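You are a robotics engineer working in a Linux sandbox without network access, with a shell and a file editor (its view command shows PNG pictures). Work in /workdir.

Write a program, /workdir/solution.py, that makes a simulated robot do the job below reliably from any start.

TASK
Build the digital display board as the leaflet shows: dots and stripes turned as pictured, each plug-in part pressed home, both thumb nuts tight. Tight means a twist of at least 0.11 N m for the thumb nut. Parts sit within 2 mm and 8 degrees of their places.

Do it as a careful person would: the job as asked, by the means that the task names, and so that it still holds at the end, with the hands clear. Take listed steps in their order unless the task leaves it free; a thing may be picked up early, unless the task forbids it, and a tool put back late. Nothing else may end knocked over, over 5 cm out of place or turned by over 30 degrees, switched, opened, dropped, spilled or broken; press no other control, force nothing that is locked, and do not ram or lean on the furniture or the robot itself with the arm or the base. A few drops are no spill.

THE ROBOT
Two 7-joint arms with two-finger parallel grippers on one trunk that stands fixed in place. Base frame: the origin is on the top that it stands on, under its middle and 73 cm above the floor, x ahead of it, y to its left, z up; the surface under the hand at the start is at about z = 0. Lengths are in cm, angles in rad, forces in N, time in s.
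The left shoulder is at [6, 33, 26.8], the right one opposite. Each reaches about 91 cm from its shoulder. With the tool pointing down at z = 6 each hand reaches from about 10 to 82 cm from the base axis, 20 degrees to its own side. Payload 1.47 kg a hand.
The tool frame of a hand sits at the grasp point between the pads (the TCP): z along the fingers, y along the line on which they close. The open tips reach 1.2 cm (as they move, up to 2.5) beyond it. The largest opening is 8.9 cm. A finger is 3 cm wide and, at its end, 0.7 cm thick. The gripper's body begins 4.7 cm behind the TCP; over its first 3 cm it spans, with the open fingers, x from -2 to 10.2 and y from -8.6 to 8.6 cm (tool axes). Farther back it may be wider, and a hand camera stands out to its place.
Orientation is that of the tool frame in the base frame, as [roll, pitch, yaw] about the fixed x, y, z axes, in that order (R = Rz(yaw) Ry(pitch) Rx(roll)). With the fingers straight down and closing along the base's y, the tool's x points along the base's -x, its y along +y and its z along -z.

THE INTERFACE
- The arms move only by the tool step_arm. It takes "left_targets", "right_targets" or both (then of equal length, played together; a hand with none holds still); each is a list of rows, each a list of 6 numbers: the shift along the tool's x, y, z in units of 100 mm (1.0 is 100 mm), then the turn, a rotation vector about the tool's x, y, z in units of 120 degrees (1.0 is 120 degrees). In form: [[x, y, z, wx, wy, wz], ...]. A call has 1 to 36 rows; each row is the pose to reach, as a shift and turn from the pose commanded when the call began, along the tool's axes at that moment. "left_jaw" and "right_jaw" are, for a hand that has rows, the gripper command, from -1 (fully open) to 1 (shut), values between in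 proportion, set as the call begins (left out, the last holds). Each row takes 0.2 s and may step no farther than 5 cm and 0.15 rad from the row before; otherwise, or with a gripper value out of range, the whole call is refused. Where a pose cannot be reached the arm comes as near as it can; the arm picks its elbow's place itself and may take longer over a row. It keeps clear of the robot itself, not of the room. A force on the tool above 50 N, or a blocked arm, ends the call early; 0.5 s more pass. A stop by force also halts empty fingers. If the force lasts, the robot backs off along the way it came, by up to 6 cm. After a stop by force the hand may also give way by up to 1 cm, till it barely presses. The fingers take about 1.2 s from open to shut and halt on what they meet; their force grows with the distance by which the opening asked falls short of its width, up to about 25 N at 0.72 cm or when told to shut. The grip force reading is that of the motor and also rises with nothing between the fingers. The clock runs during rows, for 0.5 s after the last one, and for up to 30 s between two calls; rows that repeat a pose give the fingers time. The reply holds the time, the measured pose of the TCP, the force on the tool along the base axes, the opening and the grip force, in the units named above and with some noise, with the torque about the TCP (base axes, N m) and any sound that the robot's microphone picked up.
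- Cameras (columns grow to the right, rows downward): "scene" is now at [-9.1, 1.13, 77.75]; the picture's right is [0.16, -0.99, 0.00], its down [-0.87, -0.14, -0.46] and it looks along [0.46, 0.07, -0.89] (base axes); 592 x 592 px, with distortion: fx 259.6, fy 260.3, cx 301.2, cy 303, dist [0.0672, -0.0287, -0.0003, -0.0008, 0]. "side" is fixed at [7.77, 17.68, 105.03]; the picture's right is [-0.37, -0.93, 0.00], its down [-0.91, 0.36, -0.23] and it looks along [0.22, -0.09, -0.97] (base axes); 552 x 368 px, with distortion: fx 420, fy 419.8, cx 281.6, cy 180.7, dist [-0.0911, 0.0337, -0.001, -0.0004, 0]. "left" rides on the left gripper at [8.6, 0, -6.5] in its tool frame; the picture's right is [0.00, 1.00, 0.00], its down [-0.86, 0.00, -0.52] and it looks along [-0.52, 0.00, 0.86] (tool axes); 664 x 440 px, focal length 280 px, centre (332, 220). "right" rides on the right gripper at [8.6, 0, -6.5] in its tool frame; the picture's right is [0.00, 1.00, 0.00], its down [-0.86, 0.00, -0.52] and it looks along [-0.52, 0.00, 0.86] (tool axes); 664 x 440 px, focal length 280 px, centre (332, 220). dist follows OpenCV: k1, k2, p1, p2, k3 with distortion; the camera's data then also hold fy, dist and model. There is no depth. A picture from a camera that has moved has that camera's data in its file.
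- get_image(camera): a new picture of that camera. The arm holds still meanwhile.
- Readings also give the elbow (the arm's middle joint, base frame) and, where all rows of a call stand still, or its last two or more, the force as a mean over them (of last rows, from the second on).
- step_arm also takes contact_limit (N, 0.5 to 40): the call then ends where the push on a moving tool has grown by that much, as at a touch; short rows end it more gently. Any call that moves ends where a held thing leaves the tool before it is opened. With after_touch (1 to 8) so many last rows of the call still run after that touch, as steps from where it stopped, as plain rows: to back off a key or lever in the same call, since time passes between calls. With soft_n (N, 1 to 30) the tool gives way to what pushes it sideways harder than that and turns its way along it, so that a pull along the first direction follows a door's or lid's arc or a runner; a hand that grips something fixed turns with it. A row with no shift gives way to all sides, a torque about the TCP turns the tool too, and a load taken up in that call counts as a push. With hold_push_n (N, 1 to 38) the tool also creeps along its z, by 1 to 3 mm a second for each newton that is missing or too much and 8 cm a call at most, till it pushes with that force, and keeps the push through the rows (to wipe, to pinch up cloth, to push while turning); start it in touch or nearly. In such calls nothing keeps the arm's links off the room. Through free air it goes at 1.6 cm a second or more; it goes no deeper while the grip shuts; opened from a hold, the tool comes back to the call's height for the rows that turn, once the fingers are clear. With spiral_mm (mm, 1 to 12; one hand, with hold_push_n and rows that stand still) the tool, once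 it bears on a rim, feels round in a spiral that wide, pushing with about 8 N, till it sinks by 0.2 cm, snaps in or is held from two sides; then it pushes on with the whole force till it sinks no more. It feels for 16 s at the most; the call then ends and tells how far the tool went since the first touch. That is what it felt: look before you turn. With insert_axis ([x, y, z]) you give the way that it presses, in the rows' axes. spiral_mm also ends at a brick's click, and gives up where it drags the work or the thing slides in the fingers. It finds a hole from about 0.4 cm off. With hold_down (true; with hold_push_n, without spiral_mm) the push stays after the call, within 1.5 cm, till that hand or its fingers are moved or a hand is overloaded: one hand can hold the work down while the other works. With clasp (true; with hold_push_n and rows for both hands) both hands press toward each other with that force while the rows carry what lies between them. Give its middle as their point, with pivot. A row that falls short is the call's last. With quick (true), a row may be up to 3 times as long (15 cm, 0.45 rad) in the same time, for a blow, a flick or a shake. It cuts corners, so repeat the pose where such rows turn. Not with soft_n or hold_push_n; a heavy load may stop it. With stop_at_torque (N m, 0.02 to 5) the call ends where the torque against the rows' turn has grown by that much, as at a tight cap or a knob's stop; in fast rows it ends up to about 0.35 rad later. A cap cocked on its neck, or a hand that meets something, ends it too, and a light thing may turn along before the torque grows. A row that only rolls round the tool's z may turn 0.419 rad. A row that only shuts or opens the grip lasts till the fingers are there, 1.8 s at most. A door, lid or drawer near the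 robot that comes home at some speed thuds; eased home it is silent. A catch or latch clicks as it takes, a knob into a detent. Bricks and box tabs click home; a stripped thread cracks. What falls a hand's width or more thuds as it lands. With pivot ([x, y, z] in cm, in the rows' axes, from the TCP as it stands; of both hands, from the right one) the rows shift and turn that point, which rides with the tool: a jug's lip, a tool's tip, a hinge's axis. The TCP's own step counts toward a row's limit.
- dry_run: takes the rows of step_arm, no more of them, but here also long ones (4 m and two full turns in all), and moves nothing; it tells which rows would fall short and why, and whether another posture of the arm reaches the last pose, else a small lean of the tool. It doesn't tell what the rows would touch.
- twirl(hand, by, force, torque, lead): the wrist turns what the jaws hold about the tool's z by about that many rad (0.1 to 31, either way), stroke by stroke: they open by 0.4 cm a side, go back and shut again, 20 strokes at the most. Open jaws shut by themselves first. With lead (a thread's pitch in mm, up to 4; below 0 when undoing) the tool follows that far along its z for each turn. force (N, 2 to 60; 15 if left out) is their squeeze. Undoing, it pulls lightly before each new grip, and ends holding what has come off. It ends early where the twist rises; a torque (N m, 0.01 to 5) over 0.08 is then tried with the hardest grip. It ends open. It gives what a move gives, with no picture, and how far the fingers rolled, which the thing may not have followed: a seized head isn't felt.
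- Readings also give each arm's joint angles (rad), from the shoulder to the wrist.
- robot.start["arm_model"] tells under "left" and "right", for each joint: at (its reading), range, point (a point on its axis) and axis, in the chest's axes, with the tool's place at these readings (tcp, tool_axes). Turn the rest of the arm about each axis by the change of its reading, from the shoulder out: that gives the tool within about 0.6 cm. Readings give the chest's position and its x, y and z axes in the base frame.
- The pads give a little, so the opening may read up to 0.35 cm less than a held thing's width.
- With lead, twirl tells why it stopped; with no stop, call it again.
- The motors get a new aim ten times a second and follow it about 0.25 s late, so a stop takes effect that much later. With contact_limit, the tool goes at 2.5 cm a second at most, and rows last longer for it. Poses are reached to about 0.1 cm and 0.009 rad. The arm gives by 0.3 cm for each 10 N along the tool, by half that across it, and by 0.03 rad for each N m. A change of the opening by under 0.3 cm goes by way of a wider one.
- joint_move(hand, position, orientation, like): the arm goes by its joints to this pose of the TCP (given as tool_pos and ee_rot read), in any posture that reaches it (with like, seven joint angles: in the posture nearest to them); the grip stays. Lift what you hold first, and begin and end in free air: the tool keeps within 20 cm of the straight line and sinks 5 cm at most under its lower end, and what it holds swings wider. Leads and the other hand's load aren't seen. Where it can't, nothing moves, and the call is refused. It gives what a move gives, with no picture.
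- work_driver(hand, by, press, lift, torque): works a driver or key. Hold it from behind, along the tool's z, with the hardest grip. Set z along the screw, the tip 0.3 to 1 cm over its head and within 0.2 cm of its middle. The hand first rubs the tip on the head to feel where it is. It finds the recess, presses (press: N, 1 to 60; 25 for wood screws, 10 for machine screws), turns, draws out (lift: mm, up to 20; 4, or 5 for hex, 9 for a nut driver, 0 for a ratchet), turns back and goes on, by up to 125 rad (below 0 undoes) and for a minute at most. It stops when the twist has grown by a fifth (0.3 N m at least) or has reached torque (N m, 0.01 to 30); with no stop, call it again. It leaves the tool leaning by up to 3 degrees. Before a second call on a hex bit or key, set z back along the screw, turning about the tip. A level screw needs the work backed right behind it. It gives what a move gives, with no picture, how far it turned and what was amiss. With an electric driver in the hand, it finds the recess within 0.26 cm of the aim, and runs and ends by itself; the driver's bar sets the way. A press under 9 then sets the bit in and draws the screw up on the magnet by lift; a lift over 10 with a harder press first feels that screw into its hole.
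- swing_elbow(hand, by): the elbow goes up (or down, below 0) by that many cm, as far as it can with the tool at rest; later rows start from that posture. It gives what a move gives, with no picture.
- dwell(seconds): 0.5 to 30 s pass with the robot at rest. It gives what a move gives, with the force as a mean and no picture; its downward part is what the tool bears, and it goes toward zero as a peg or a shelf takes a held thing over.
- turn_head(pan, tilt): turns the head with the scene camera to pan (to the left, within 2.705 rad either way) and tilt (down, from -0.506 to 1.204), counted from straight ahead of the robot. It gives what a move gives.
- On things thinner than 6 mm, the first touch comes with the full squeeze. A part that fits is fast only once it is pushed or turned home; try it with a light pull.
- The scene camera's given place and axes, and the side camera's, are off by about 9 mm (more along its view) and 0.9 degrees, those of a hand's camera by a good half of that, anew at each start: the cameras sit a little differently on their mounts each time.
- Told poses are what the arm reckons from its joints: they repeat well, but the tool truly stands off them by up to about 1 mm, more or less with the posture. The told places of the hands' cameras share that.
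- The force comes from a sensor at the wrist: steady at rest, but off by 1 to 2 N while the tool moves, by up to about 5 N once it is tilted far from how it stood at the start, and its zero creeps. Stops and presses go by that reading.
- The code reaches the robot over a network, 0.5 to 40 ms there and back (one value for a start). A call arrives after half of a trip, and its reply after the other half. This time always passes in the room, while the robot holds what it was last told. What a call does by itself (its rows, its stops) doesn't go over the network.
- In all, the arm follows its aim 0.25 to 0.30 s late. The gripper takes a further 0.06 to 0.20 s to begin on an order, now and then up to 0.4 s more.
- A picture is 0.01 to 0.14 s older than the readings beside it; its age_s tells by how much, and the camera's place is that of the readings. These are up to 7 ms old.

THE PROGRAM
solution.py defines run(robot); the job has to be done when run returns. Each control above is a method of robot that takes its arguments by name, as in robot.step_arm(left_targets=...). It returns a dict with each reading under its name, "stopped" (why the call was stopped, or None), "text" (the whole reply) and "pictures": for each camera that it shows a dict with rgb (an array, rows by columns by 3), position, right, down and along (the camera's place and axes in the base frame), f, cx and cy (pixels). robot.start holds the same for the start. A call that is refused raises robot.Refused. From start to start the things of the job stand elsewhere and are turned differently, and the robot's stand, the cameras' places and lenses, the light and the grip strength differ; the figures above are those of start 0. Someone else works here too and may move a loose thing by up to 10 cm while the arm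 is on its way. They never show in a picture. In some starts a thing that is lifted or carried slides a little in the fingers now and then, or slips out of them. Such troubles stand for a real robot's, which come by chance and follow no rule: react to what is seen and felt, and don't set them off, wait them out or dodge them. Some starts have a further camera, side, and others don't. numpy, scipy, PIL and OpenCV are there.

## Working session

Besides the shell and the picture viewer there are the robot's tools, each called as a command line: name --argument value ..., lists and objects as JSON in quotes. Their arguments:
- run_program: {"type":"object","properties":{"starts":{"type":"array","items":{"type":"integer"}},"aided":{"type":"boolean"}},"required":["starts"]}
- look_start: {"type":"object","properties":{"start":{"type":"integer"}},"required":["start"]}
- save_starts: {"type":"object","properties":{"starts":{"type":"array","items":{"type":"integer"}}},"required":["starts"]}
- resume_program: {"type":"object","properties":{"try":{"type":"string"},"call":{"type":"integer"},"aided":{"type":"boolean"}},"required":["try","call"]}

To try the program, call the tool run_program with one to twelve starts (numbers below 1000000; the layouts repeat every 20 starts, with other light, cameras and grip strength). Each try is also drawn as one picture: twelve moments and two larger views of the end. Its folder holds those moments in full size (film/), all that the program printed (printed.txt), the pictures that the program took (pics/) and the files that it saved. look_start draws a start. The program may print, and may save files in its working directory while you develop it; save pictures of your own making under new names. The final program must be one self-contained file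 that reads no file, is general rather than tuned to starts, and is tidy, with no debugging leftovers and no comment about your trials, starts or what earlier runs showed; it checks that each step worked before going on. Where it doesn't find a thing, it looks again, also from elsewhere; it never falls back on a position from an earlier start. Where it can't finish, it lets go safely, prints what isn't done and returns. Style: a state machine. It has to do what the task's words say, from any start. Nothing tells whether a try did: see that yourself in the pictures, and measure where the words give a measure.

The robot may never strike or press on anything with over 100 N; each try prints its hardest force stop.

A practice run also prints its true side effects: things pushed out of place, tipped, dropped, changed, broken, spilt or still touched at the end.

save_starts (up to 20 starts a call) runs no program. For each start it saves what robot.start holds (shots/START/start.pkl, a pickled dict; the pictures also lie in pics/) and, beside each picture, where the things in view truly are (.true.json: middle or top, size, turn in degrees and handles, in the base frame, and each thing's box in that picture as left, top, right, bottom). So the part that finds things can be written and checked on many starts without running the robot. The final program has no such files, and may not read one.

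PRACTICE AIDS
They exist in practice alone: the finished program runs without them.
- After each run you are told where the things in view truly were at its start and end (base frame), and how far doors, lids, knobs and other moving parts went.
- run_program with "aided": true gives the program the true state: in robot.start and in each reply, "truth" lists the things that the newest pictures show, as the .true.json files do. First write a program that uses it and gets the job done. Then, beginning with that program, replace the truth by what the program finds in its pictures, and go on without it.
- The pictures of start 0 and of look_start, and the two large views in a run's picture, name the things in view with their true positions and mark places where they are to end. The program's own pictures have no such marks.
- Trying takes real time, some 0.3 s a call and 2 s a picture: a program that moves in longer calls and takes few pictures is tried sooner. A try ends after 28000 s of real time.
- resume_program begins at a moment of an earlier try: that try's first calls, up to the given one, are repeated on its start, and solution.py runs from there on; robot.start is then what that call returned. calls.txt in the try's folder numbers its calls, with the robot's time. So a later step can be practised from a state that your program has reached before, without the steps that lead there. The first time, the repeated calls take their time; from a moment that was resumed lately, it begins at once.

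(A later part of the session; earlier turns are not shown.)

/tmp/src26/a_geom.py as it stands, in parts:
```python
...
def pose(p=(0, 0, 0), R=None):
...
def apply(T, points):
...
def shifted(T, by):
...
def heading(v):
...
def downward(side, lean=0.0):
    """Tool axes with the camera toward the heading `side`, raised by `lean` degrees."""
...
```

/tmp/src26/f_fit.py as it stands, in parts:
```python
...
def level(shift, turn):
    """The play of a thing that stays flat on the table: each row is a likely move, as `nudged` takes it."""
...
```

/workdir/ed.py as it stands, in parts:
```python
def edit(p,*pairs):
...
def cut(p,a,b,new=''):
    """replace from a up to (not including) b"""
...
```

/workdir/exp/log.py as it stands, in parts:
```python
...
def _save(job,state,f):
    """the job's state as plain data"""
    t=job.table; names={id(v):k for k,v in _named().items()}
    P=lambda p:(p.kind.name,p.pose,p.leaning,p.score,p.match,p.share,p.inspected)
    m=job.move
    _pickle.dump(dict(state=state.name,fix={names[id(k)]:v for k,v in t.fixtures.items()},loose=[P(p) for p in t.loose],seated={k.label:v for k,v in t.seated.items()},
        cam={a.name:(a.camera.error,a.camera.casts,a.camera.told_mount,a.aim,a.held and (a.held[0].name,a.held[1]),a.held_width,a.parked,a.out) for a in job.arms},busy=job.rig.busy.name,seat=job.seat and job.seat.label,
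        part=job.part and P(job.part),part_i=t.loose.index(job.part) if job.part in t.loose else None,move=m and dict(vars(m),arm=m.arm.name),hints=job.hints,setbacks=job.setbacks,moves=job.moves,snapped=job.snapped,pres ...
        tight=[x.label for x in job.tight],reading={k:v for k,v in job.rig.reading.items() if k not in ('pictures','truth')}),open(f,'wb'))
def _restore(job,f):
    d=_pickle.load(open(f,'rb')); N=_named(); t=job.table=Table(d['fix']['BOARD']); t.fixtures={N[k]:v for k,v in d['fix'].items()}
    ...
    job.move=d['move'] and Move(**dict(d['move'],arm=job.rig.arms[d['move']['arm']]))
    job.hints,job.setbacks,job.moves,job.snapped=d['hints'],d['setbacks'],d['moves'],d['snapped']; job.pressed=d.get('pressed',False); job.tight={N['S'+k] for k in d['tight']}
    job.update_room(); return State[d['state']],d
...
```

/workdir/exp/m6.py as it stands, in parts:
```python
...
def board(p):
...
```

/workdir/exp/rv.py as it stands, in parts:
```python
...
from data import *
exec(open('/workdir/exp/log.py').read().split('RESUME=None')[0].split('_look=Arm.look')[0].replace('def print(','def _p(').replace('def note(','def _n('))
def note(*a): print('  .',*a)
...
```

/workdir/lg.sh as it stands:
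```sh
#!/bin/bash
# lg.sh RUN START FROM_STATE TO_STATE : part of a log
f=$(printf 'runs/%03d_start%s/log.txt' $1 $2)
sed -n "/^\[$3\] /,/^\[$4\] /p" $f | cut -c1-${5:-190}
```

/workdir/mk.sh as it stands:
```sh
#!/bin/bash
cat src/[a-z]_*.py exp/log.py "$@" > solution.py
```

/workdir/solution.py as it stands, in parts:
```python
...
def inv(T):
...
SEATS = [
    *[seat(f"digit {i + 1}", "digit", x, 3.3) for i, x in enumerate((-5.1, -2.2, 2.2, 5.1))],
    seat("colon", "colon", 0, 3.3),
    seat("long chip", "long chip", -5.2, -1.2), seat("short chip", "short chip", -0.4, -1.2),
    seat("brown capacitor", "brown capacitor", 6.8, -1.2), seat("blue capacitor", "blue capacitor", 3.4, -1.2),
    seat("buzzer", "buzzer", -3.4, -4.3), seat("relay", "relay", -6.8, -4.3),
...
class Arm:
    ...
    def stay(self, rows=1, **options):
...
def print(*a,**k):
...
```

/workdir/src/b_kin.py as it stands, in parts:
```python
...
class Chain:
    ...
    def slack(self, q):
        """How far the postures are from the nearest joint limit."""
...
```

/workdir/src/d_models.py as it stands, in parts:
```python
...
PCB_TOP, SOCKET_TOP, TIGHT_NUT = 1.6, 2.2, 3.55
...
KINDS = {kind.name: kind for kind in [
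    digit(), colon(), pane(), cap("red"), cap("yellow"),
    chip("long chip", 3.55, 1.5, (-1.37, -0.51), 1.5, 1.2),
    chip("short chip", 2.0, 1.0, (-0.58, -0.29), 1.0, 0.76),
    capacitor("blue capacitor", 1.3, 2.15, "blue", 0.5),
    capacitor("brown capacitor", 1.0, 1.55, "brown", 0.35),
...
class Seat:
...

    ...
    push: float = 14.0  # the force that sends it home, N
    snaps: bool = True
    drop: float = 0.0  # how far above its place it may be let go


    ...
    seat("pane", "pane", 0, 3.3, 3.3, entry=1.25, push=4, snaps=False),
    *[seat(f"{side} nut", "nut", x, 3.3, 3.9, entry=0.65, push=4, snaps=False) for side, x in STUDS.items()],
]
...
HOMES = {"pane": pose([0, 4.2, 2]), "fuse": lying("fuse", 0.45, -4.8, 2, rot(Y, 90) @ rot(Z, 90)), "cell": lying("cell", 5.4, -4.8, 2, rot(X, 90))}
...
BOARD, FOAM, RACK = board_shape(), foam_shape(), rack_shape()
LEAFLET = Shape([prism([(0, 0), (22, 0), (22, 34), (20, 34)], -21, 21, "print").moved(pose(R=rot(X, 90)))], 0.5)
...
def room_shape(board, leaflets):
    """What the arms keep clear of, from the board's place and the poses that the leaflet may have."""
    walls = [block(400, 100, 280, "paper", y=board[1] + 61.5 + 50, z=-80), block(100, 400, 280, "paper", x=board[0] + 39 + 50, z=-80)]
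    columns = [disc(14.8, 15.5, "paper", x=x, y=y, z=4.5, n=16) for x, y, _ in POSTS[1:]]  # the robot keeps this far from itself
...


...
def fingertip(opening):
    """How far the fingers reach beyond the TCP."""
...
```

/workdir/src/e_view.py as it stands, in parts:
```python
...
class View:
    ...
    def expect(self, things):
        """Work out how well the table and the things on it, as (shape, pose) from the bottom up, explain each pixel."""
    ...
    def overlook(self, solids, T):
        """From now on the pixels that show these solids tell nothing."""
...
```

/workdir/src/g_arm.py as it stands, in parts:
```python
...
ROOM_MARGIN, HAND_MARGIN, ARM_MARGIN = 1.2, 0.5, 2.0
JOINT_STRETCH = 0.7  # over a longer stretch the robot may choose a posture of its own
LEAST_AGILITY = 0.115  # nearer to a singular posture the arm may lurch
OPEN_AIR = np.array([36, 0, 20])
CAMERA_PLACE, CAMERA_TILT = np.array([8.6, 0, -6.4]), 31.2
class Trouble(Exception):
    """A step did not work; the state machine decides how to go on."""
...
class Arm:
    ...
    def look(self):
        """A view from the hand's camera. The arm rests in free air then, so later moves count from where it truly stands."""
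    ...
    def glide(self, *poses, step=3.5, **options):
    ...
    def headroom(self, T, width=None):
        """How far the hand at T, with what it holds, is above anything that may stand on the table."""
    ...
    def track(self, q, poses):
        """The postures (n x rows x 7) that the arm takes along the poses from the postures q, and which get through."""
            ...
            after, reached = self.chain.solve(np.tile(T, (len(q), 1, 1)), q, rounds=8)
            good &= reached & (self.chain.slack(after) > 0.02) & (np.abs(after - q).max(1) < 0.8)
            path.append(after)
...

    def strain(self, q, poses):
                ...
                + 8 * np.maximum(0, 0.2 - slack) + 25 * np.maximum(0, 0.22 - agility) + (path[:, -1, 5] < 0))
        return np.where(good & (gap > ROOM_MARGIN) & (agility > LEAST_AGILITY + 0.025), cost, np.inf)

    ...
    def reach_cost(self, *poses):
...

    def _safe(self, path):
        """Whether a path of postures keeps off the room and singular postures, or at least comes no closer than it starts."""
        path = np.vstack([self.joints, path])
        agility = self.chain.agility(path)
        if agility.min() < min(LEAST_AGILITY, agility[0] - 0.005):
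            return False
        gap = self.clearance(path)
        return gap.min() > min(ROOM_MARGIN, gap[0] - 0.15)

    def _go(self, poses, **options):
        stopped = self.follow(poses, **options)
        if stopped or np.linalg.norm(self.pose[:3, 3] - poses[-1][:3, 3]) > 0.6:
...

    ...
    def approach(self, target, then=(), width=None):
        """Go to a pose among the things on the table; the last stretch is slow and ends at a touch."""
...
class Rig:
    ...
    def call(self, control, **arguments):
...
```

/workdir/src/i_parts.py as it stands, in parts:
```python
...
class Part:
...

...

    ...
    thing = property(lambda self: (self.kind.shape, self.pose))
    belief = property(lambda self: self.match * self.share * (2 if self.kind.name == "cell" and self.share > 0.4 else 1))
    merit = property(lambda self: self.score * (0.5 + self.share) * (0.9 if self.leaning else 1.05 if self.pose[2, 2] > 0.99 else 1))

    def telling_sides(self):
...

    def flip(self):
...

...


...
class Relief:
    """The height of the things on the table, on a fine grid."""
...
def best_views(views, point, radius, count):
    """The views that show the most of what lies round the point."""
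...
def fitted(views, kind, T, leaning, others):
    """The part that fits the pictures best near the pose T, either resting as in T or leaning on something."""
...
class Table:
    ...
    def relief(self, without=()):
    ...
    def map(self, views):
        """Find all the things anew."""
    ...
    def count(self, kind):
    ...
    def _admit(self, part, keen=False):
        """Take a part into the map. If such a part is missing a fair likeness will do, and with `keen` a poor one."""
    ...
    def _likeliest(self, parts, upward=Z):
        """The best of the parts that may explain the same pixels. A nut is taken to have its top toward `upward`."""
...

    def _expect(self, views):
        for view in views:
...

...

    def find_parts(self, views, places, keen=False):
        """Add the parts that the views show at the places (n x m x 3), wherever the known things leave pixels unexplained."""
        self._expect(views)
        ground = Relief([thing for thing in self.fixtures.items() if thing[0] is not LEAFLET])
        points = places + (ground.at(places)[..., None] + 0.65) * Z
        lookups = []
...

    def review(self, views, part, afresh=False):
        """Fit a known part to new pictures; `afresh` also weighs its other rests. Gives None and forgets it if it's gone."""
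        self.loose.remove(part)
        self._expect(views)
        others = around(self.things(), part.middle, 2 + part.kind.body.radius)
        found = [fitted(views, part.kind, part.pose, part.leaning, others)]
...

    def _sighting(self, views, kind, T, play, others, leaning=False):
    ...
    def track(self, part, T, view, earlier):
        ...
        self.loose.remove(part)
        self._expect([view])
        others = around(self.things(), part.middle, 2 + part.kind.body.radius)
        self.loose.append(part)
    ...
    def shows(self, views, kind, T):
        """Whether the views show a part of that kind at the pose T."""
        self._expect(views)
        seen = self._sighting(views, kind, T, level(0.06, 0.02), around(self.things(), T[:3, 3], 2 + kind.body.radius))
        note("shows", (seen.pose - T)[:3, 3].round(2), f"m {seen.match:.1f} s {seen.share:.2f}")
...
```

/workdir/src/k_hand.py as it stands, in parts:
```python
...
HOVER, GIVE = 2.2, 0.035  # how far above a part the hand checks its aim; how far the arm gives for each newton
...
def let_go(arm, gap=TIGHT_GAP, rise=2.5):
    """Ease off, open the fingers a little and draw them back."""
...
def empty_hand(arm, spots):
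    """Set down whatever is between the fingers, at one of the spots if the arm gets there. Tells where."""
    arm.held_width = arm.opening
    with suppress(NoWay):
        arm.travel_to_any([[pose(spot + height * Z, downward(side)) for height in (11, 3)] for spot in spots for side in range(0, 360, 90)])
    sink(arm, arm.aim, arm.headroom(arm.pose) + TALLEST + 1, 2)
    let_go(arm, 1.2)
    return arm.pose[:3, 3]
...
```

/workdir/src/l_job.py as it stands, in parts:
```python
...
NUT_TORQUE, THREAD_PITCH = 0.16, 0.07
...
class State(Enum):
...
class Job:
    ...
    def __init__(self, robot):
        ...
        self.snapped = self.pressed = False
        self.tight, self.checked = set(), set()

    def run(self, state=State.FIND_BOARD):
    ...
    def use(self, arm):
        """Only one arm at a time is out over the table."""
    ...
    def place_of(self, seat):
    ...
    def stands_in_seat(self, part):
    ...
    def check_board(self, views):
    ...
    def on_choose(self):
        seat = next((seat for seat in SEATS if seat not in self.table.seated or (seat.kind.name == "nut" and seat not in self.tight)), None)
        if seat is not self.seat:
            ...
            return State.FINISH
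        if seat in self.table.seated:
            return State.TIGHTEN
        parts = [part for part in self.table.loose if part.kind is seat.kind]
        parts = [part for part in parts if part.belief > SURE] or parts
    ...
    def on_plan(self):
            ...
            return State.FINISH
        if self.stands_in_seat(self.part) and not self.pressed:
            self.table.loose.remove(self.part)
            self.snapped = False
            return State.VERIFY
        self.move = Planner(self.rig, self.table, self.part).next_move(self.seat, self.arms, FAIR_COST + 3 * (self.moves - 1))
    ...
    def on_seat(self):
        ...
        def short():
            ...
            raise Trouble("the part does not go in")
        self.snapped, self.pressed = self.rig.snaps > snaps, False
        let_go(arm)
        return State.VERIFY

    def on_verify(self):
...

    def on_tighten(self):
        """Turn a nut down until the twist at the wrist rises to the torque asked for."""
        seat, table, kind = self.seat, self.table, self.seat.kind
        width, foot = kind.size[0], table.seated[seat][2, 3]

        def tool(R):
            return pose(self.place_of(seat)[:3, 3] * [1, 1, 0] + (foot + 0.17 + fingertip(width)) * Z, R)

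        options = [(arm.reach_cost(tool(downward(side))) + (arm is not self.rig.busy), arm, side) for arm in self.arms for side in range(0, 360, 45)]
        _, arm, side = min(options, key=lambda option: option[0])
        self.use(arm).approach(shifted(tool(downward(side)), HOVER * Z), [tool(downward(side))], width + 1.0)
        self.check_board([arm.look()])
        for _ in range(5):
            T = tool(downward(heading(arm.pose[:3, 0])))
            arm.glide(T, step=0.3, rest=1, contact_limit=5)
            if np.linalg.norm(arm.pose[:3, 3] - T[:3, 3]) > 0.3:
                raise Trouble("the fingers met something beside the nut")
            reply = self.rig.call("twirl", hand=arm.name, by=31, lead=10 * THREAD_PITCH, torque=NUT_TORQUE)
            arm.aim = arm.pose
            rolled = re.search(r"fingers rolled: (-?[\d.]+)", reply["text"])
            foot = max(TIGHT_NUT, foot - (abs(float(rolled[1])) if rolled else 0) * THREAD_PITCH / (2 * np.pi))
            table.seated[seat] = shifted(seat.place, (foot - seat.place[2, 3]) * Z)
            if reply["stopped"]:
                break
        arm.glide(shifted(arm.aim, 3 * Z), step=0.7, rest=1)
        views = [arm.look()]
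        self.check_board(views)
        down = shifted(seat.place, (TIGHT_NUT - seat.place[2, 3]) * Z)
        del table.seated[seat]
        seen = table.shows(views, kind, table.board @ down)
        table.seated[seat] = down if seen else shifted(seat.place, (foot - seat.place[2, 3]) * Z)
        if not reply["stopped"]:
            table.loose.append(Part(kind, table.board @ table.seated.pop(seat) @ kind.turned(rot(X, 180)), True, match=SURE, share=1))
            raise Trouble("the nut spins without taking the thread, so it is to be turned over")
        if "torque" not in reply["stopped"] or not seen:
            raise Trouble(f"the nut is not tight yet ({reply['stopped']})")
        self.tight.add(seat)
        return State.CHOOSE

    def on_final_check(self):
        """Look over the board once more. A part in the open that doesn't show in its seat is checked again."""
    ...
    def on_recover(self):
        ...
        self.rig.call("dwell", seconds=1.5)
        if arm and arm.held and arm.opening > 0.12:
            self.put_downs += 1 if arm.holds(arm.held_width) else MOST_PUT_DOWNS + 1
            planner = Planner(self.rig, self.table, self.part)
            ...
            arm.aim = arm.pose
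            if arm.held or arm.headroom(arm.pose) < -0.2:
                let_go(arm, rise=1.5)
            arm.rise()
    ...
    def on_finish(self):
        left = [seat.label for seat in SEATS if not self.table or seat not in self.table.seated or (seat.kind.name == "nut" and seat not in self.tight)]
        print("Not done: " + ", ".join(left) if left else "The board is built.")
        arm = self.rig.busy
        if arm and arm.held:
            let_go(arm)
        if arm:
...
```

```bash
cd /workdir && cp -r src src_bak_0840 && cat > /tmp/e.py <<'E'
from ed import *
edit('src/g_arm.py',
('''LEAST_AGILITY = 0.115  # nearer to a singular posture the arm may lurch
''','''LEAST_AGILITY, LEAST_SLACK = 0.115, 0.06  # nearer to a singular posture or a joint's limit, the elbow may swing by itself
'''),
('''(self.chain.slack(after) > 0.02) & ''',''),
('''(agility > LEAST_AGILITY + 0.025), cost''','''(agility > LEAST_AGILITY + 0.025) & (slack > LEAST_SLACK + 0.01), cost'''))
cut('src/g_arm.py','    def _safe(self, path):','    def _go(','''    def _safe(self, path):
        """Whether a path of postures keeps off singular ones, joint limits and the room, or at least comes no closer than it starts."""
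        path = np.vstack([self.joints, path])
        limits = (self.chain.agility, LEAST_AGILITY, 0.005), (self.chain.slack, LEAST_SLACK, 0.005), (self.clearance, ROOM_MARGIN, 0.15)
        for measure, least, play in limits:
            values = measure(path)
            if values.min() < min(least, values[0] - play):
                return False
        return True

''')
edit('src/d_models.py',('board[1] + 61.5 + 50','board[1] + 61 + 50'))
edit('src/k_hand.py',
('''    """Set down whatever is between the fingers, at one of the spots if the arm gets there. Tells where."""
    arm.held_width = arm.opening
''','''    """Set down whatever is between the fingers or has lodged above them, at one of the spots if the arm gets there. Tells where."""
    arm.held, arm.held_width = arm.held if arm.opening > 0.12 else None, arm.opening
'''),
('''TALLEST + 1, 2)
    let_go(arm, 1.2)''','''TALLEST + (1 if arm.held else -0.3), 2)
    let_go(arm, max(1.2, 2 - arm.opening / 2))'''))
edit('src/i_parts.py',
('''    belief = property(lambda self: self.match * self.share * (2 if self.kind.name == "cell" and self.share > 0.4 else 1))
    merit = property(lambda self: self.score * (0.5 + self.share) * (0.9 if self.leaning else 1.05 if self.pose[2, 2] > 0.99 else 1))
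''','''    top = property(lambda self: apply(self.pose, self.kind.shape.corners)[:, 2].max())
    belief = property(lambda self: self.match * self.share * self.trust)

    @property
    def trust(self):
        """The cell mirrors the table, so its colours count only as far as its edges bear them out."""
        return np.clip(14 * (self.share - 0.28), 0.05, 2) if self.kind.name == "cell" else 1

    @property
    def merit(self):
        return self.score * (0.5 + self.share) * min(self.trust, 1) * (0.9 if self.leaning else 1.05 if self.pose[2, 2] > 0.99 else 1)
'''),
('''        ground = Relief([thing for thing in self.fixtures.items() if thing[0] is not LEAFLET])
        points''','''        ground = self.relief(without=self.loose)
        points'''),
('''            ground = Relief([thing for thing in self.fixtures.items() if thing[0] is not LEAFLET])
''','''            ground = self.relief(without=self.loose)
            if RACK in self.fixtures and part.kind.name in HOMES and np.linalg.norm(self.home_of(part.kind)[:3, 3] - part.middle) < 3:
                found += self._fits_at_home(views, part.kind)
'''),
('''leave pixels unexplained."""
        self._expect(views)
''','''leave pixels unexplained."""
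        self._expect(views, np.inf if keen else 0)
'''),
('''        self.loose.remove(part)
        self._expect(views)
''','''        self.loose.remove(part)
        self._expect(views, part.middle[2])
'''),
('''        self._expect([view])
''','''        self._expect([view], part.middle[2])
'''),
('''at the pose T."""
        self._expect(views)
''','''at the pose T."""
        self._expect(views, apply(T, kind.middle)[2])
'''))
cut('src/i_parts.py','    def _expect(self, views):','    def find_parts(','''    def _expect(self, views, height=0.0):
        """Tell the views of the known things: seated parts below the height count as ground, and all other parts are overlooked."""
        parts = sorted(self.parts, key=lambda part: part.top)
        below = [part for part in parts if part.top < height and part not in self.loose]
        for view in views:
            view.expect([*self.fixtures.items(), *(part.thing for part in below)])
            for part in parts:
                if part not in below:
                    view.overlook(part.kind.shape.solids, part.pose)

    def home_of(self, kind):
        return self.fixtures[RACK] @ HOMES[kind.name]

    def _fits_at_home(self, views, kind):
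        T, rack, leaning = self.home_of(kind), [(RACK, self.fixtures[RACK])], kind.name != "pane"
        return [fitted(views, kind, T, leaning, rack), self._sighting(views, kind, T, level(0.15, 0.03), rack, leaning)]

    def find_at_home(self, views):
        """Look for parts where the rack keeps them."""
        for kind in map(KINDS.get, HOMES):
            if RACK in self.fixtures and not self.count(kind):
                near = best_views(views, self.home_of(kind)[:3, 3], kind.body.radius / 2, 4)
                self._expect(near)
                self._admit(self._likeliest(self._fits_at_home(near, kind)), keen=kind.name != "pane")

''')
edit('src/l_job.py',
('''        self.tight, self.checked = set(), set()
''','''        self.checked = set()
'''),
(''' or (seat.kind.name == "nut" and seat not in self.tight)), None)''','''), None)'''),
('''        if seat in self.table.seated:
            return State.TIGHTEN
''',''),
(''' or (seat.kind.name == "nut" and seat not in self.tight)]''',''']'''),
('''        if self.stands_in_seat(self.part) and not self.pressed:
''','''        if self.stands_in_seat(self.part) and not self.pressed:
            if self.seat.screws:
                return State.TIGHTEN
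'''),
('''        self.snapped, self.pressed = self.rig.snaps > snaps, False
        let_go(arm)
        return State.VERIFY
''','''        self.snapped, self.pressed = self.rig.snaps > snaps and short() < 0.12, False
        if seat.screws:
            self.part.pose, self.part.leaning = shifted(self.place_of(seat), short() * Z), True
            self.table.loose.append(self.part)
        let_go(arm)
        return State.TIGHTEN if seat.screws else State.VERIFY
'''),
('''        if arm and arm.held and arm.opening > 0.12:
''','''        if arm and arm.held:
'''),
('''            if arm.held or arm.headroom(arm.pose) < -0.2:
''','''            if arm.headroom(arm.pose) < -0.2:
'''))
cut('src/l_job.py','    def on_tighten(self):','    def on_final_check(','''    def on_tighten(self):
        """Turn a nut down its stud until the twist at the wrist rises to the torque asked for."""
        seat, table, nut, width = self.seat, self.table, self.part, self.part.kind.size[0]
        foot = np.clip(nut.pose[2, 3], TIGHT_NUT, seat.place[2, 3])

        def place(height):
            return shifted(seat.place, (height - seat.place[2, 3]) * Z)

        def tool(side):
            return pose((table.board @ place(foot + 0.17 + fingertip(width)))[:3, 3], downward(side))

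        options = [(arm.reach_cost(tool(side)) + (arm is not self.rig.busy), arm, side) for arm in self.arms for side in range(0, 360, 45)]
        _, arm, side = min(options, key=lambda option: option[0])
        self.use(arm).approach(shifted(tool(side), HOVER * Z), [tool(side)], width + 1.0)
        view = arm.look()
        self.check_board([view])
        if table.track(nut, table.board @ place(foot), view, []) is None:
            raise Trouble("the nut does not show on its stud")
        for _ in range(5):
            T = tool(heading(arm.pose[:3, 0]))
            arm.glide(T, step=0.3, rest=1, contact_limit=5)
            if np.linalg.norm(arm.pose[:3, 3] - T[:3, 3]) > 0.3:
                raise Trouble("the fingers met something beside the nut")
            reply = self.rig.call("twirl", hand=arm.name, by=31, lead=10 * THREAD_PITCH, torque=NUT_TORQUE)
            arm.aim = arm.pose
            rolled = re.search(r"fingers rolled: (-?[\\d.]+)", reply["text"])
            foot = max(TIGHT_NUT, foot - (abs(float(rolled[1])) if rolled else 0) * THREAD_PITCH / (2 * np.pi))
            nut.pose = table.board @ place(foot)
            if reply["stopped"]:
                break
        else:
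            nut.flip()
            raise Trouble("the nut spins without taking the thread, so it is to be turned over")
        arm.glide(shifted(arm.aim, 3 * Z), step=0.7, rest=1)
        view = arm.look()
        self.check_board([view])
        table.loose.remove(nut)
        if "torque" not in reply["stopped"] or not table.shows([view], nut.kind, table.board @ place(TIGHT_NUT)):
            table.loose.append(nut)
            raise Trouble(f"the nut is not tight yet ({reply['stopped']})")
        table.seated[seat] = place(TIGHT_NUT)
        return State.CHOOSE

''')
edit('src/d_models.py',
('''    snaps: bool = True
''','''    snaps: bool = True
    screws: bool = False
'''),
('''entry=0.65, push=4, snaps=False)''','''entry=0.65, push=4, snaps=False, screws=True)'''))
edit('exp/log.py',('tight=[x.label for x in job.tight],',''),("; job.tight={N['S'+k] for k in d['tight']}",''))
E
./py /tmp/e.py && grep -n "tight" src/l_job.py | head; cat exp/data.py | head -40; cat exp/lib.py 2>/dev/null | head; ls exp
```

```text
460:    def on_tighten(self):
499:            raise Trouble(f"the nut is not tight yet ({reply['stopped']})")
from lib import *
from dev import *
cv2.setNumThreads(1)
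RUN={s:14 if s in (0,13) else 15 if s<10 else 16 for s in range(20)}
class FakeRig:
    def __init__(s,st):
        s.reading=dict(st); s.room=s.busy=s.relief=None; s.arms={n:Arm(s,n) for n in ('left','right')}
def views_of(run,start,tags=None,rig=None):
    st=pickle.load(open(rundir(run,start)+'/start.pkl','rb')); rig=rig or FakeRig(st); V=[]
    for m in load(run,start):
        if tags and not any(t in m['tag'] for t in tags): continue
        for k in ('left','right'): rig.reading[k+'_joint angles']=m['q'][k]
        a=rig.arms[m['cam']]; v=View(m,a.camera,m['T'][m['cam']],m['w'][m['cam']],a.balls_in_sight()); v.tag,v.cam,v.truth,v.T=m['tag'],m['cam'],m['truth'],m['T'][m['cam']]; V.append(v)
    return rig,st,V
def overlay(v,items,k=1,centre=None,half=None,gain=.8,mask=False):
    im=cv2.resize(v.rgb[:,:,::-1],None,fx=k,fy=k,interpolation=cv2.INTER_CUBIC); im=(255*(im/255)**gain).astype('u1')
    if mask: im[cv2.resize(v.blocked.astype('u1'),None,fx=k,fy=k,interpolation=0)>0,0]=160
    for sh,T in items:
        o=Outline(v,sh,T,1.5)
        for u in v.project(apply(T,o.points)): cv2.circle(im,tuple(int(round(x)) for x in (u+0.5)*k-0.5),0,(255,255,0),-1)
    if half: im=cv2.getRectSubPix(im,(2*half*k,2*half*k),tuple(float(x) for x in (v.project(np.array(centre,float))+.5)*k))
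    return im[::-1,::-1].copy()
def err6(E): return np.r_[E[:3,3],np.degrees(rotvec(E[:3,:3]))]
def calibrated(s,tags=None):
    cal=pickle.load(open('/workdir/exp/cal.pkl','rb'))[s]
    st=pickle.load(open(rundir(RUN[s],s)+'/start.pkl','rb')); rig=FakeRig(st)
    for n,a in rig.arms.items(): a.camera.error=cal[n][0]
    rig,st,V=views_of(RUN[s],s,tags,rig)
    B=pose((cal['left'][1][:3,3]+cal['right'][1][:3,3])/2,rot(Z,-90))
    return rig,st,V,B
def all_truth(V):
    out={}
    for v in V:
        for t in v.truth or []: out[(t['name'],tuple(np.round(t['centre'],0)))]=t
    return list(out.values())
ba0.pkl
ba0.py
cal.pkl
cal_old.pkl
col.py
col0.py
colfit.py
colfit2.py
colfit3.py
colfit4.py
cr.py
data.py
dmap.py
dry.py
dryfit.py
dryfit2.py
dryfit3.py
e1.py
e2.py
e3.py
e4.py
e5.py
e6.py
e7.py
e8.py
fix0.pkl
fix1.pkl
fix10.pkl
fix11.pkl
fix12.pkl
fix13.pkl
fix14.pkl
fix15.pkl
fix16.pkl
fix17.pkl
fix18.pkl
fix19.pkl
fix2.pkl
fix3.pkl
fix4.pkl
fix5.pkl
fix6.pkl
fix7.pkl
fix8.pkl
fix9.pkl
fold.py
gmm.py
held_err.py
hist0.npz
hist1.npz
hist10.npz
hist11.npz
hist12.npz
hist13.npz
hist14.npz
hist15.npz
hist16.npz
hist17.npz
hist18.npz
hist19.npz
hist2.npz
hist3.npz
hist4.npz
hist5.npz
hist6.npz
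hist7.npz
hist8.npz
hist9.npz
kin0.py
kin1.py
kin2.py
learn.py
lib0.py
log.py
m1.py
m2.py
m3.py
m4.py
m5.py
m6.py
meas.py
mk_seat_set.py
mk_stripe.py
near.py
o.py
o_probe.py
or1.py
or2.py
or3.py
or4.py
parts0.pkl
parts1.pkl
parts10.pkl
parts11.pkl
parts12.pkl
parts13.pkl
parts14.pkl
parts15.pkl
parts16.pkl
parts17.pkl
parts18.pkl
parts19.pkl
parts2.pkl
parts3.pkl
parts4.pkl
parts5.pkl
parts6.pkl
parts7.pkl
parts8.pkl
parts9.pkl
pins_data.py
plib.py
probe.py
pushes.py
q.py
rv.py
seats.pkl
see.py
selfcol.py
shows.py
sw.py
t.py
t2.py
t_31.py
t_41.py
t_47.py
t_b.py
t_board.py
t_board2.py
t_cal.py
t_cal2.py
t_col.py
t_dot.py
t_fing.py
t_fing2.py
t_fix.py
t_hand.py
t_mouth.py
t_p2.py
t_p3.py
t_parts.py
t_pins.py
t_plan.py
t_probe.py
t_rb.py
t_ref.py
t_rev.py
t_see.py
t_stripe.py
t_why.py
table0.pkl
table1.pkl
table10.pkl
table11.pkl
table12.pkl
table13.pkl
table14.pkl
table15.pkl
table16.pkl
table17.pkl
table18.pkl
table19.pkl
table2.pkl
table3.pkl
table4.pkl
table5.pkl
table6.pkl
table7.pkl
table8.pkl
table9.pkl
tb0.pkl
tb1.pkl
yawb.py
yaws.py
```

```bash
cd /workdir && cat > exp/nuts.py <<'E'
_Job=Job
class Job(_Job):
    flipped=dropped=False
    def on_survey(s):
        if SEATS[0].label=='digit 1': SEATS[:]=SEATS[-5:]+SEATS[:-5]
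        return super().on_survey()
    def on_choose(s):
        if len(s.table.seated)>=5: return State.FINISH
        return super().on_choose()
    def on_plan(s):
        if s.seat.label=='right nut' and not s.flipped:
            s.flipped=True; s.part.flip(); print('pretend flipped')
        return super().on_plan()
    def on_seat(s):
        if s.seat.label=='left nut' and not s.dropped:
            s.dropped=True; m=s.move; a=m.arm
            T=shifted(m.goal@m.hold,s.table.board[:3,:3]@[5+int(a.joints[0]*1000)%6,0,0.6])
            a.approach(T,[T]); print('drop on pane')
            a.held=None; a.stay(3,width=3.0); a.glide(shifted(a.aim,3*Z)); a.stay(3,width=0); a.held=(s.part.kind,inv(m.hold)); a.stay(1)
        return super().on_seat()
E
./mk.sh exp/nuts.py && python3 -c "import ast;ast.parse(open('solution.py').read())" && cat lib.py | head -20; (nohup ./py exp/t_parts.py 0 1 2 3 4 5 6 7 8 9 10 11 12 13 14 15 16 17 18 19 > /tmp/tparts_new.txt 2>&1 &)
```

```text
# dev: loads the sources into the caller's namespace
import glob as _g, os as _o, time
for _f in sorted(_g.glob('/workdir/src/[a-z]_*.py')):
    exec(compile(open(_f).read(),_f,'exec'))
np.set_printoptions(precision=3,suppress=True,linewidth=170)
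from show import montage
```

run_program --starts '[400,13,418,407]' --aided true

```text
start 400: the program ran to its end; ended at 584 s after 288 calls; force stops 0; side effects: none; picture: runs/046_start400/film.png
truly, at the start (base frame, cm): coin cell middle [29.8, -28.6, 2.0], turned -90.0 degrees; white spacer middle [18.3, 11.7, 0.9], turned -7.0 degrees; white spacer middle [11.2, -3.2, 0.9], turned -91.0 degrees; red window pane middle [38.8, -23.2, 2.1], turned -90.0 degrees; digit module middle [40.1, 38.7, 0.7], turned 132.0 degrees; digit module middle [30.6, 32.3, 1.8], turned 131.0 degrees; digit module middle [31.3, 44.1, 0.7], turned 129.0 degrees; digit module middle [22.3, 16.5, 0.7], turned 103.0 degrees; colon module middle [46.2, 40.4, 0.7], turned 153.0 degrees; long chip middle [19.3, 21.4, 0.5], turned -153.0 degrees; short chip middle [44.6, 12.5, 0.5], turned 86.0 degrees; blue capacitor middle [25.1, 36.6, 0.7], turned -178.0 degrees; brown capacitor middle [23.9, 9.3, 0.5], turned 118.0 degrees; orange relay middle [31.7, 37.8, 1.0], turned 57.0 degrees; buzzer module middle [45.2, 5.3, 0.8], turned -37.0 degrees; white fuse middle [29.7, -23.7, 2.0], turned -90.0 degrees
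truly, at the end (base frame, cm): coin cell middle [29.8, -28.6, 2.0], turned -90.0 degrees; white spacer middle [36.4, 10.1, 2.4], turned -179.0 degrees; white spacer middle [36.4, -5.6, 2.4], turned -175.0 degrees; red window pane middle [41.1, -0.3, 1.0], turned -87.0 degrees; digit module middle [40.1, 38.7, 0.7], turned 132.0 degrees; digit module middle [30.6, 32.3, 1.8], turned 131.0 degrees; digit module middle [31.3, 44.1, 0.7], turned 129.0 degrees; digit module middle [22.3, 16.5, 0.7], turned 103.0 degrees; colon module middle [46.2, 40.4, 0.7], turned 153.0 degrees; long chip middle [19.3, 21.4, 0.5], turned -153.0 degrees; short chip middle [44.6, 12.5, 0.5], turned 86.0 degrees; blue capacitor middle [25.1, 36.6, 0.7], turned -178.0 degrees; brown capacitor middle [23.9, 9.3, 0.5], turned 118.0 degrees; orange relay middle [31.7, 37.8, 1.0], turned 57.0 degrees; buzzer module middle [45.2, 5.3, 0.8], turned -37.0 degrees; white fuse middle [29.7, -23.7, 2.0], turned -90.0 degrees
pane: the part slipped out of the fingers
pane: no pane is in sight
pane: no pane is in sight
pane: no pane is in sight
pane: no pane is in sight
pane: no pane is in sight
Not done: pane, left nut, right nut, digit 1, digit 2, digit 3, digit 4, colon, long chip, short chip, brown capacitor, blue capacitor, buzzer, relay, fuse, cell, red cap, yellow cap
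t 584.1 pics 93 cpu 227 MB 408

start 13: the program ran to its end; ended at 1231 s after 334 calls; force stops 0; side effects: none; picture: runs/046_start13/film.png
truly, at the start (base frame, cm): coin cell middle [29.7, -42.3, 2.0], turned -96.0 degrees; white spacer middle [25.0, -43.5, 0.9], turned 173.0 degrees; white spacer middle [24.0, -37.0, 0.9], turned 86.0 degrees; red window pane middle [39.2, -38.0, 2.1], turned -96.0 degrees; digit module middle [43.2, -0.1, 0.7], turned 116.0 degrees; digit module middle [22.0, -11.0, 0.7], turned 119.0 degrees; digit module middle [23.5, 22.7, 0.7], turned 108.0 degrees; digit module middle [25.4, 11.4, 0.7], turned 12.0 degrees; colon module middle [43.0, 9.6, 0.7], turned -8.0 degrees; long chip middle [40.6, 24.5, 0.5], turned -175.0 degrees; short chip middle [29.0, 20.7, 1.5], turned 159.0 degrees; blue capacitor middle [45.1, 21.0, 0.7], turned -162.0 degrees; brown capacitor middle [22.4, 4.4, 0.5], turned -87.0 degrees; orange relay middle [36.9, 0.1, 1.0], turned 79.0 degrees; buzzer module middle [46.3, -5.1, 0.8], turned -11.0 degrees; white fuse middle [30.2, -37.5, 2.0], turned -96.0 degrees
truly, at the end (base frame, cm): coin cell middle [29.7, -42.3, 2.0], turned -96.0 degrees; white spacer middle [36.2, -20.7, 2.4], turned 101.0 degrees; red window pane middle [36.2, -12.8, 3.4], turned -90.0 degrees; digit module middle [43.2, -0.1, 0.7], turned 116.0 degrees; digit module middle [22.0, -11.0, 0.7], turned 119.0 degrees; digit module middle [23.5, 22.7, 0.7], turned 108.0 degrees; digit module middle [25.4, 11.4, 0.7], turned 12.0 degrees; colon module middle [43.0, 9.6, 0.7], turned -8.0 degrees; long chip middle [40.6, 24.5, 0.5], turned -175.0 degrees; short chip middle [29.0, 20.7,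 1.5], turned 159.0 degrees; blue capacitor middle [45.1, 21.0, 0.7], turned -162.0 degrees; brown capacitor middle [22.4, 4.4, 0.5], turned -87.0 degrees; orange relay middle [36.9, 0.1, 1.0], turned 79.0 degrees; buzzer module middle [46.3, -5.1, 0.8], turned -11.0 degrees; white fuse middle [30.2, -37.5, 2.0], turned -96.0 degrees; red button cap middle [22.1, -2.4, 0.5], turned -152.0 degrees
drop on pane
left nut: the part slipped out of the fingers
pretend flipped
right nut: the nut spins without taking the thread, so it is to be turned over
Not done: digit 1, digit 2, digit 3, digit 4, colon, long chip, short chip, brown capacitor, blue capacitor, buzzer, relay, fuse, cell, red cap, yellow cap
t 1231.3 pics 68 cpu 113 MB 403

start 418: the program ran to its end; ended at 1238 s after 350 calls; force stops 0; side effects: none; picture: runs/046_start418/film.png
truly, at the start (base frame, cm): coin cell middle [29.8, -38.6, 2.0], turned -90.0 degrees; white spacer middle [30.2, -42.2, 1.9], turned -138.0 degrees; white spacer middle [48.0, -10.7, 0.9], turned -59.0 degrees; red window pane middle [38.8, -33.2, 2.1], turned -90.0 degrees; digit module middle [31.0, 31.6, 0.7], turned 124.0 degrees; digit module middle [21.3, 6.2, 0.7], turned -114.0 degrees; digit module middle [41.9, 3.0, 0.7], turned -12.0 degrees; digit module middle [25.5, 24.0, 0.7], turned 81.0 degrees; colon module middle [24.0, 19.4, 0.7], turned -26.0 degrees; long chip middle [34.3, 12.7, 1.5], turned 24.0 degrees; short chip middle [10.2, -0.9, 0.5], turned -177.0 degrees; blue capacitor middle [24.6, -6.1, 0.6], turned 44.0 degrees; brown capacitor middle [34.8, -22.3, 0.5], turned 179.0 degrees; orange relay middle [45.8, 16.9, 1.0], turned 114.0 degrees; buzzer module middle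 [47.5, 22.0, 0.8], turned -162.0 degrees; white fuse middle [29.7, -33.7, 2.0], turned -90.0 degrees
truly, at the end (base frame, cm): coin cell middle [29.8, -38.6, 2.0], turned -90.0 degrees; white spacer middle [36.3, 0.2, 2.4], turned 34.0 degrees; white spacer middle [36.3, -15.7, 2.4], turned -171.0 degrees; red window pane middle [36.3, -7.8, 3.4], turned -90.0 degrees; digit module middle [31.0, 31.6, 0.7], turned 124.0 degrees; digit module middle [21.3, 6.2, 0.7], turned -114.0 degrees; digit module middle [41.9, 3.0, 0.7], turned -12.0 degrees; digit module middle [25.5, 24.0, 0.7], turned 81.0 degrees; colon module middle [24.0, 19.4, 0.7], turned -26.0 degrees; long chip middle [34.3, 12.7, 1.5], turned 24.0 degrees; short chip middle [10.2, -0.9, 0.5], turned -177.0 degrees; blue capacitor middle [24.6, -6.1, 0.6], turned 44.0 degrees; brown capacitor middle [34.8, -22.3, 0.5], turned 179.0 degrees; orange relay middle [45.8, 16.9, 1.0], turned 114.0 degrees; buzzer module middle [47.5, 22.0, 0.8], turned -162.0 degrees; white fuse middle [29.7, -33.7, 2.0], turned -90.0 degrees
drop on pane
left nut: the part slipped out of the fingers
pretend flipped
right nut: the nut spins without taking the thread, so it is to be turned over
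Not done: digit 1, digit 2, digit 3, digit 4, colon, long chip, short chip, brown capacitor, blue capacitor, buzzer, relay, fuse, cell, red cap, yellow cap
t 1238.4 pics 68 cpu 86 MB 400

start 407: the program ran to its end; ended at 760 s after 316 calls; force stops 0; side effects: none; picture: runs/046_start407/film.png
truly, at the start (base frame, cm): coin cell middle [23.7, -42.0, 2.0], turned -89.0 degrees; white spacer middle [35.2, -13.9, 0.9], turned 10.0 degrees; white spacer middle [6.9, -8.7, 0.9], turned -138.0 degrees; red window pane middle [32.6, -36.5, 2.1], turned -89.0 degrees; digit module middle [33.8, 13.5, 0.7], turned 98.0 degrees; digit module middle [17.0, 5.5, 0.7], turned -70.0 degrees; digit module middle [34.4, 21.5, 0.7], turned -37.0 degrees; digit module middle [16.0, 11.2, 0.7], turned -173.0 degrees; colon module middle [28.9, 7.1, 0.7], turned 94.0 degrees; long chip middle [7.5, 15.1, 0.5], turned 107.0 degrees; short chip middle [13.6, 26.1, 0.5], turned -12.0 degrees; blue capacitor middle [32.9, 6.7, 0.7], turned -76.0 degrees; brown capacitor middle [34.9, -20.4, 0.5], turned 106.0 degrees; orange relay middle [19.6, 25.4, 2.0], turned -158.0 degrees; buzzer module middle [21.3, -19.7, 0.8], turned 22.0 degrees; white fuse middle [23.6, -37.1, 2.0], turned -89.0 degrees
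truly, at the end (base frame, cm): coin cell middle [23.7, -42.0, 2.0], turned -89.0 degrees; white spacer middle [26.3, 0.1, 2.4], turned -41.0 degrees; white spacer middle [26.3, -15.7, 2.4], turned 180.0 degrees; red window pane middle [26.3, -7.7, 3.4], turned -90.0 degrees; digit module middle [33.8, 13.5, 0.7], turned 98.0 degrees; digit module middle [17.0, 5.5, 0.7], turned -70.0 degrees; digit module middle [34.4, 21.5, 0.7], turned -37.0 degrees; digit module middle [16.0, 11.2, 0.7], turned -173.0 degrees; colon module middle [28.9, 7.1, 0.7], turned 94.0 degrees; long chip middle [7.5, 15.1, 0.5], turned 107.0 degrees; short chip middle [13.6, 26.1, 0.5], turned -12.0 degrees; blue capacitor middle [32.9, 6.7, 0.7], turned -76.0 degrees; brown capacitor middle [34.9, -20.4, 0.5], turned 106.0 degrees; orange relay middle [19.6, 25.4, 2.0], turned -158.0 degrees; buzzer module middle [21.3, -19.7, 0.8], turned 22.0 degrees; white fuse middle [23.6, -37.1, 2.0], turned -89.0 degrees
drop on pane
left nut: the part slipped out of the fingers
right nut: no nut is in sight
right nut: the right camera can't get a view of [10. 39.  2.]
right nut: the right camera can't get a view of [10. 39.  2.]
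right nut: the right camera can't get a view of [10. 39.  2.]
right nut: the right camera can't get a view of [10. 39.  2.]
right nut: the right camera can't get a view of [10. 39.  2.]
right nut: the right camera can't get a view of [10. 39.  2.]
right nut: the right camera can't get a view of [10. 39.  2.]
right nut: the right camera can't get a view of [10. 39.  2.]
right nut: the right camera can't get a view of [10. 39.  2.]
right nut: the right camera can't get a view of [10. 39.  2.]
right nut: the right camera can't get a view of [10. 39.  2.]
right nut: the right camera can't get a view of [10. 39.  2.]
right nut: the right camera can't get a view of [10. 39.  2.]
Not done: right nut, digit 1, digit 2, digit 3, digit 4, colon, long chip, short chip, brown capacitor, blue capacitor, buzzer, relay, fuse, cell, red cap, yellow cap
t 760.3 pics 69 cpu 99 MB 411
```

```bash
cd /workdir; cat /tmp/tparts_new.txt | cut -c1-260; ./lg.sh 046 400 0 1000 170 | grep -v "pic " | awk '/PICK pane/{f=1} f' | head -50
```

```text
0 18 s min b1.7 |   extra:  [2, 1, 1]
1 24 s min b1.3 |   extra:  [2, 1, 1]
2 19 s min b1.4 |   extra:  [2, 1, 1]
3 21 s min b1.3 |   extra:  [2, 1, 1]
4 48 s min b1.9 |   extra:  [2, 1, 1]
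5 27 s min b2.0 |   extra:  [2, 1, 1]
6 17 s min b2.2 |   extra:  [2, 1, 1]
7 22 s min b2.3 |   extra:  [2, 1, 1]
8 19 s min b2.1 |   extra:  [2, 1, 1]
9 20 s min b1.9 |   extra:  [2, 1, 1]
10 19 s min b1.9 |   extra:  [2, 1, 1]
11 16 s min b1.6 |   extra:  [2, 1, 1]
12 21 s min b2.1 |   extra:  [2, 1, 1]
13 22 s min b1.8 |   extra:  [2, 1, 1]
14 24 s min b1.7 |   extra:  [2, 1, 1]
15 31 s min b1.2 |   extra: cell 37,-34 m1.0 s0.37 | cell 37,-36 m1.4 s0.38 | cell 35,5 m0.7 s0.46 [2, 1, 1]
16 17 s min b1.7 |   extra:  [2, 1, 1]
17 35 s min b1.0 |   extra:  [2, 1, 1]
18 22 s min b1.9 |   extra:  [2, 1, 1]
19 21 s min b1.6 |   extra:  [2, 1, 1]sed: can't read runs/038_start400/log.txt: No such file or directory
```

```bash
cd /workdir && grep -v "^   #" runs/046_start407/log.txt | cut -c1-170 | awk '/CHOOSE pane/{f=1} f' | head -70
```

```text
[25] call 166 CHOOSE pane 
[26] call 166 INSPECT left nut 
  . review nut -> nut [ 11.1  -41.07   0.36] up 1.00 yaw 4 m 2.8 s 0.79 l 0 moved [ 0.05 -0.03  0.  ]
[27] call 175 PLAN left nut 
[28] call 175 PICK left nut right cost 5.6 w 1.8 gap 0.45 -71/-30/0 > 30/-30/0 seats=True at [ 11.1 -41.1   0. ]
  . track [-0.02  0.09  0.  ] m 3.3 s 0.78
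[29] call 184 LIFT left nut 
[30] call 185 SEAT left nut 
!! drop on pane
!! left nut: the part slipped out of the fingers
[31] call 196 RECOVER left nut 
[32] call 205 CHOOSE left nut 
[33] call 205 SEARCH left nut 
[34] call 209 CHOOSE left nut 
[35] call 209 SEARCH left nut 
[36] call 213 CHOOSE left nut 
[37] call 213 INSPECT left nut 
  . review nut -> nut [ 14.19 -27.55   0.36] up 1.00 yaw -1 m 2.8 s 0.72 l 0 moved [ 0.1  -0.03  0.  ]
[38] call 220 PLAN left nut 
[39] call 220 PICK left nut left cost 4.9 w 1.8 gap 0.45 44/-22/0 > -120/-22/0 seats=True at [ 14.2 -27.5   0. ]
  . track [-0.1  -0.07  0.  ] m 3.0 s 0.88
[40] call 228 LIFT left nut 
[41] call 229 SEAT left nut 
  . push 0.07 False
[42] call 235 TIGHTEN left nut 
  . track [-0.03  0.02  0.  ] m 3.2 s 0.79
  . shows [-0.02 -0.02  0.  ] m 3.1 s 0.90
[43] call 245 CHOOSE left nut 
[44] call 245 SEARCH right nut 
!! right nut: no nut is in sight
[45] call 245 RECOVER right nut 
[46] call 247 CHOOSE right nut 
[47] call 247 SEARCH right nut 
[48] call 247 SURVEY right nut 
[49] call 281 CHOOSE right nut 
[50] call 281 SEARCH right nut 
[51] call 281 INSPECT right nut 
  . review fuse -> long chip [33.21 14.07  0.22] up -1.00 yaw -176 m 0.4 s 0.58 l 0 moved [-0.44 -0.53  0.23]
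[52] call 287 CHOOSE right nut 
[53] call 287 SEARCH right nut 
[54] call 291 CHOOSE right nut 
[55] call 291 SEARCH right nut 
[56] call 291 INSPECT right nut 
  . review fuse -> cell [35.58 22.56 -0.34] up 0.54 yaw -57 m 0.9 s 0.47 l 1 moved [ 1.25 -0.03 -0.07]
  . review digit -> digit [34.43 21.5   0.98] up 1.00 yaw -38 m 5.2 s 0.74 l 0 moved [0.02 0.02 0.  ]
[57] call 296 CHOOSE right nut 
[58] call 296 SEARCH right nut 
[59] call 296 INSPECT right nut 
  . review fuse -> fuse [32.18 12.87  1.55] up 0.96 yaw -5 m 2.1 s 0.28 l 1 moved [0.07 0.   0.06]
  . review digit -> digit [33.83 13.47  1.  ] up 1.00 yaw 98 m 5.7 s 0.72 l 1 moved [-0.02  0.01  0.13]
[60] call 300 CHOOSE right nut 
[61] call 300 SEARCH right nut 
[62] call 300 INSPECT right nut 
!! right nut: the right camera can't get a view of [10. 39.  2.]
[63] call 302 RECOVER right nut 
[64] call 303 CHOOSE right nut 
[65] call 303 SEARCH right nut 
[66] call 303 INSPECT right nut 
!! right nut: the right camera can't get a view of [10. 39.  2.]
[67] call 303 RECOVER right nut 
[68] call 304 CHOOSE right nut 
[69] call 304 SEARCH right nut 
[70] call 304 INSPECT right nut 
!! right nut: the right camera can't get a view of [10. 39.  2.]
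[71] call 304 RECOVER right nut 
[72] call 305 CHOOSE right nut 
[73] call 305 SEARCH right nut 
[74] call 305 INSPECT right nut 
!! right nut: the right camera can't get a view of [10. 39.  2.]
[75] call 305 RECOVER right nut 
```

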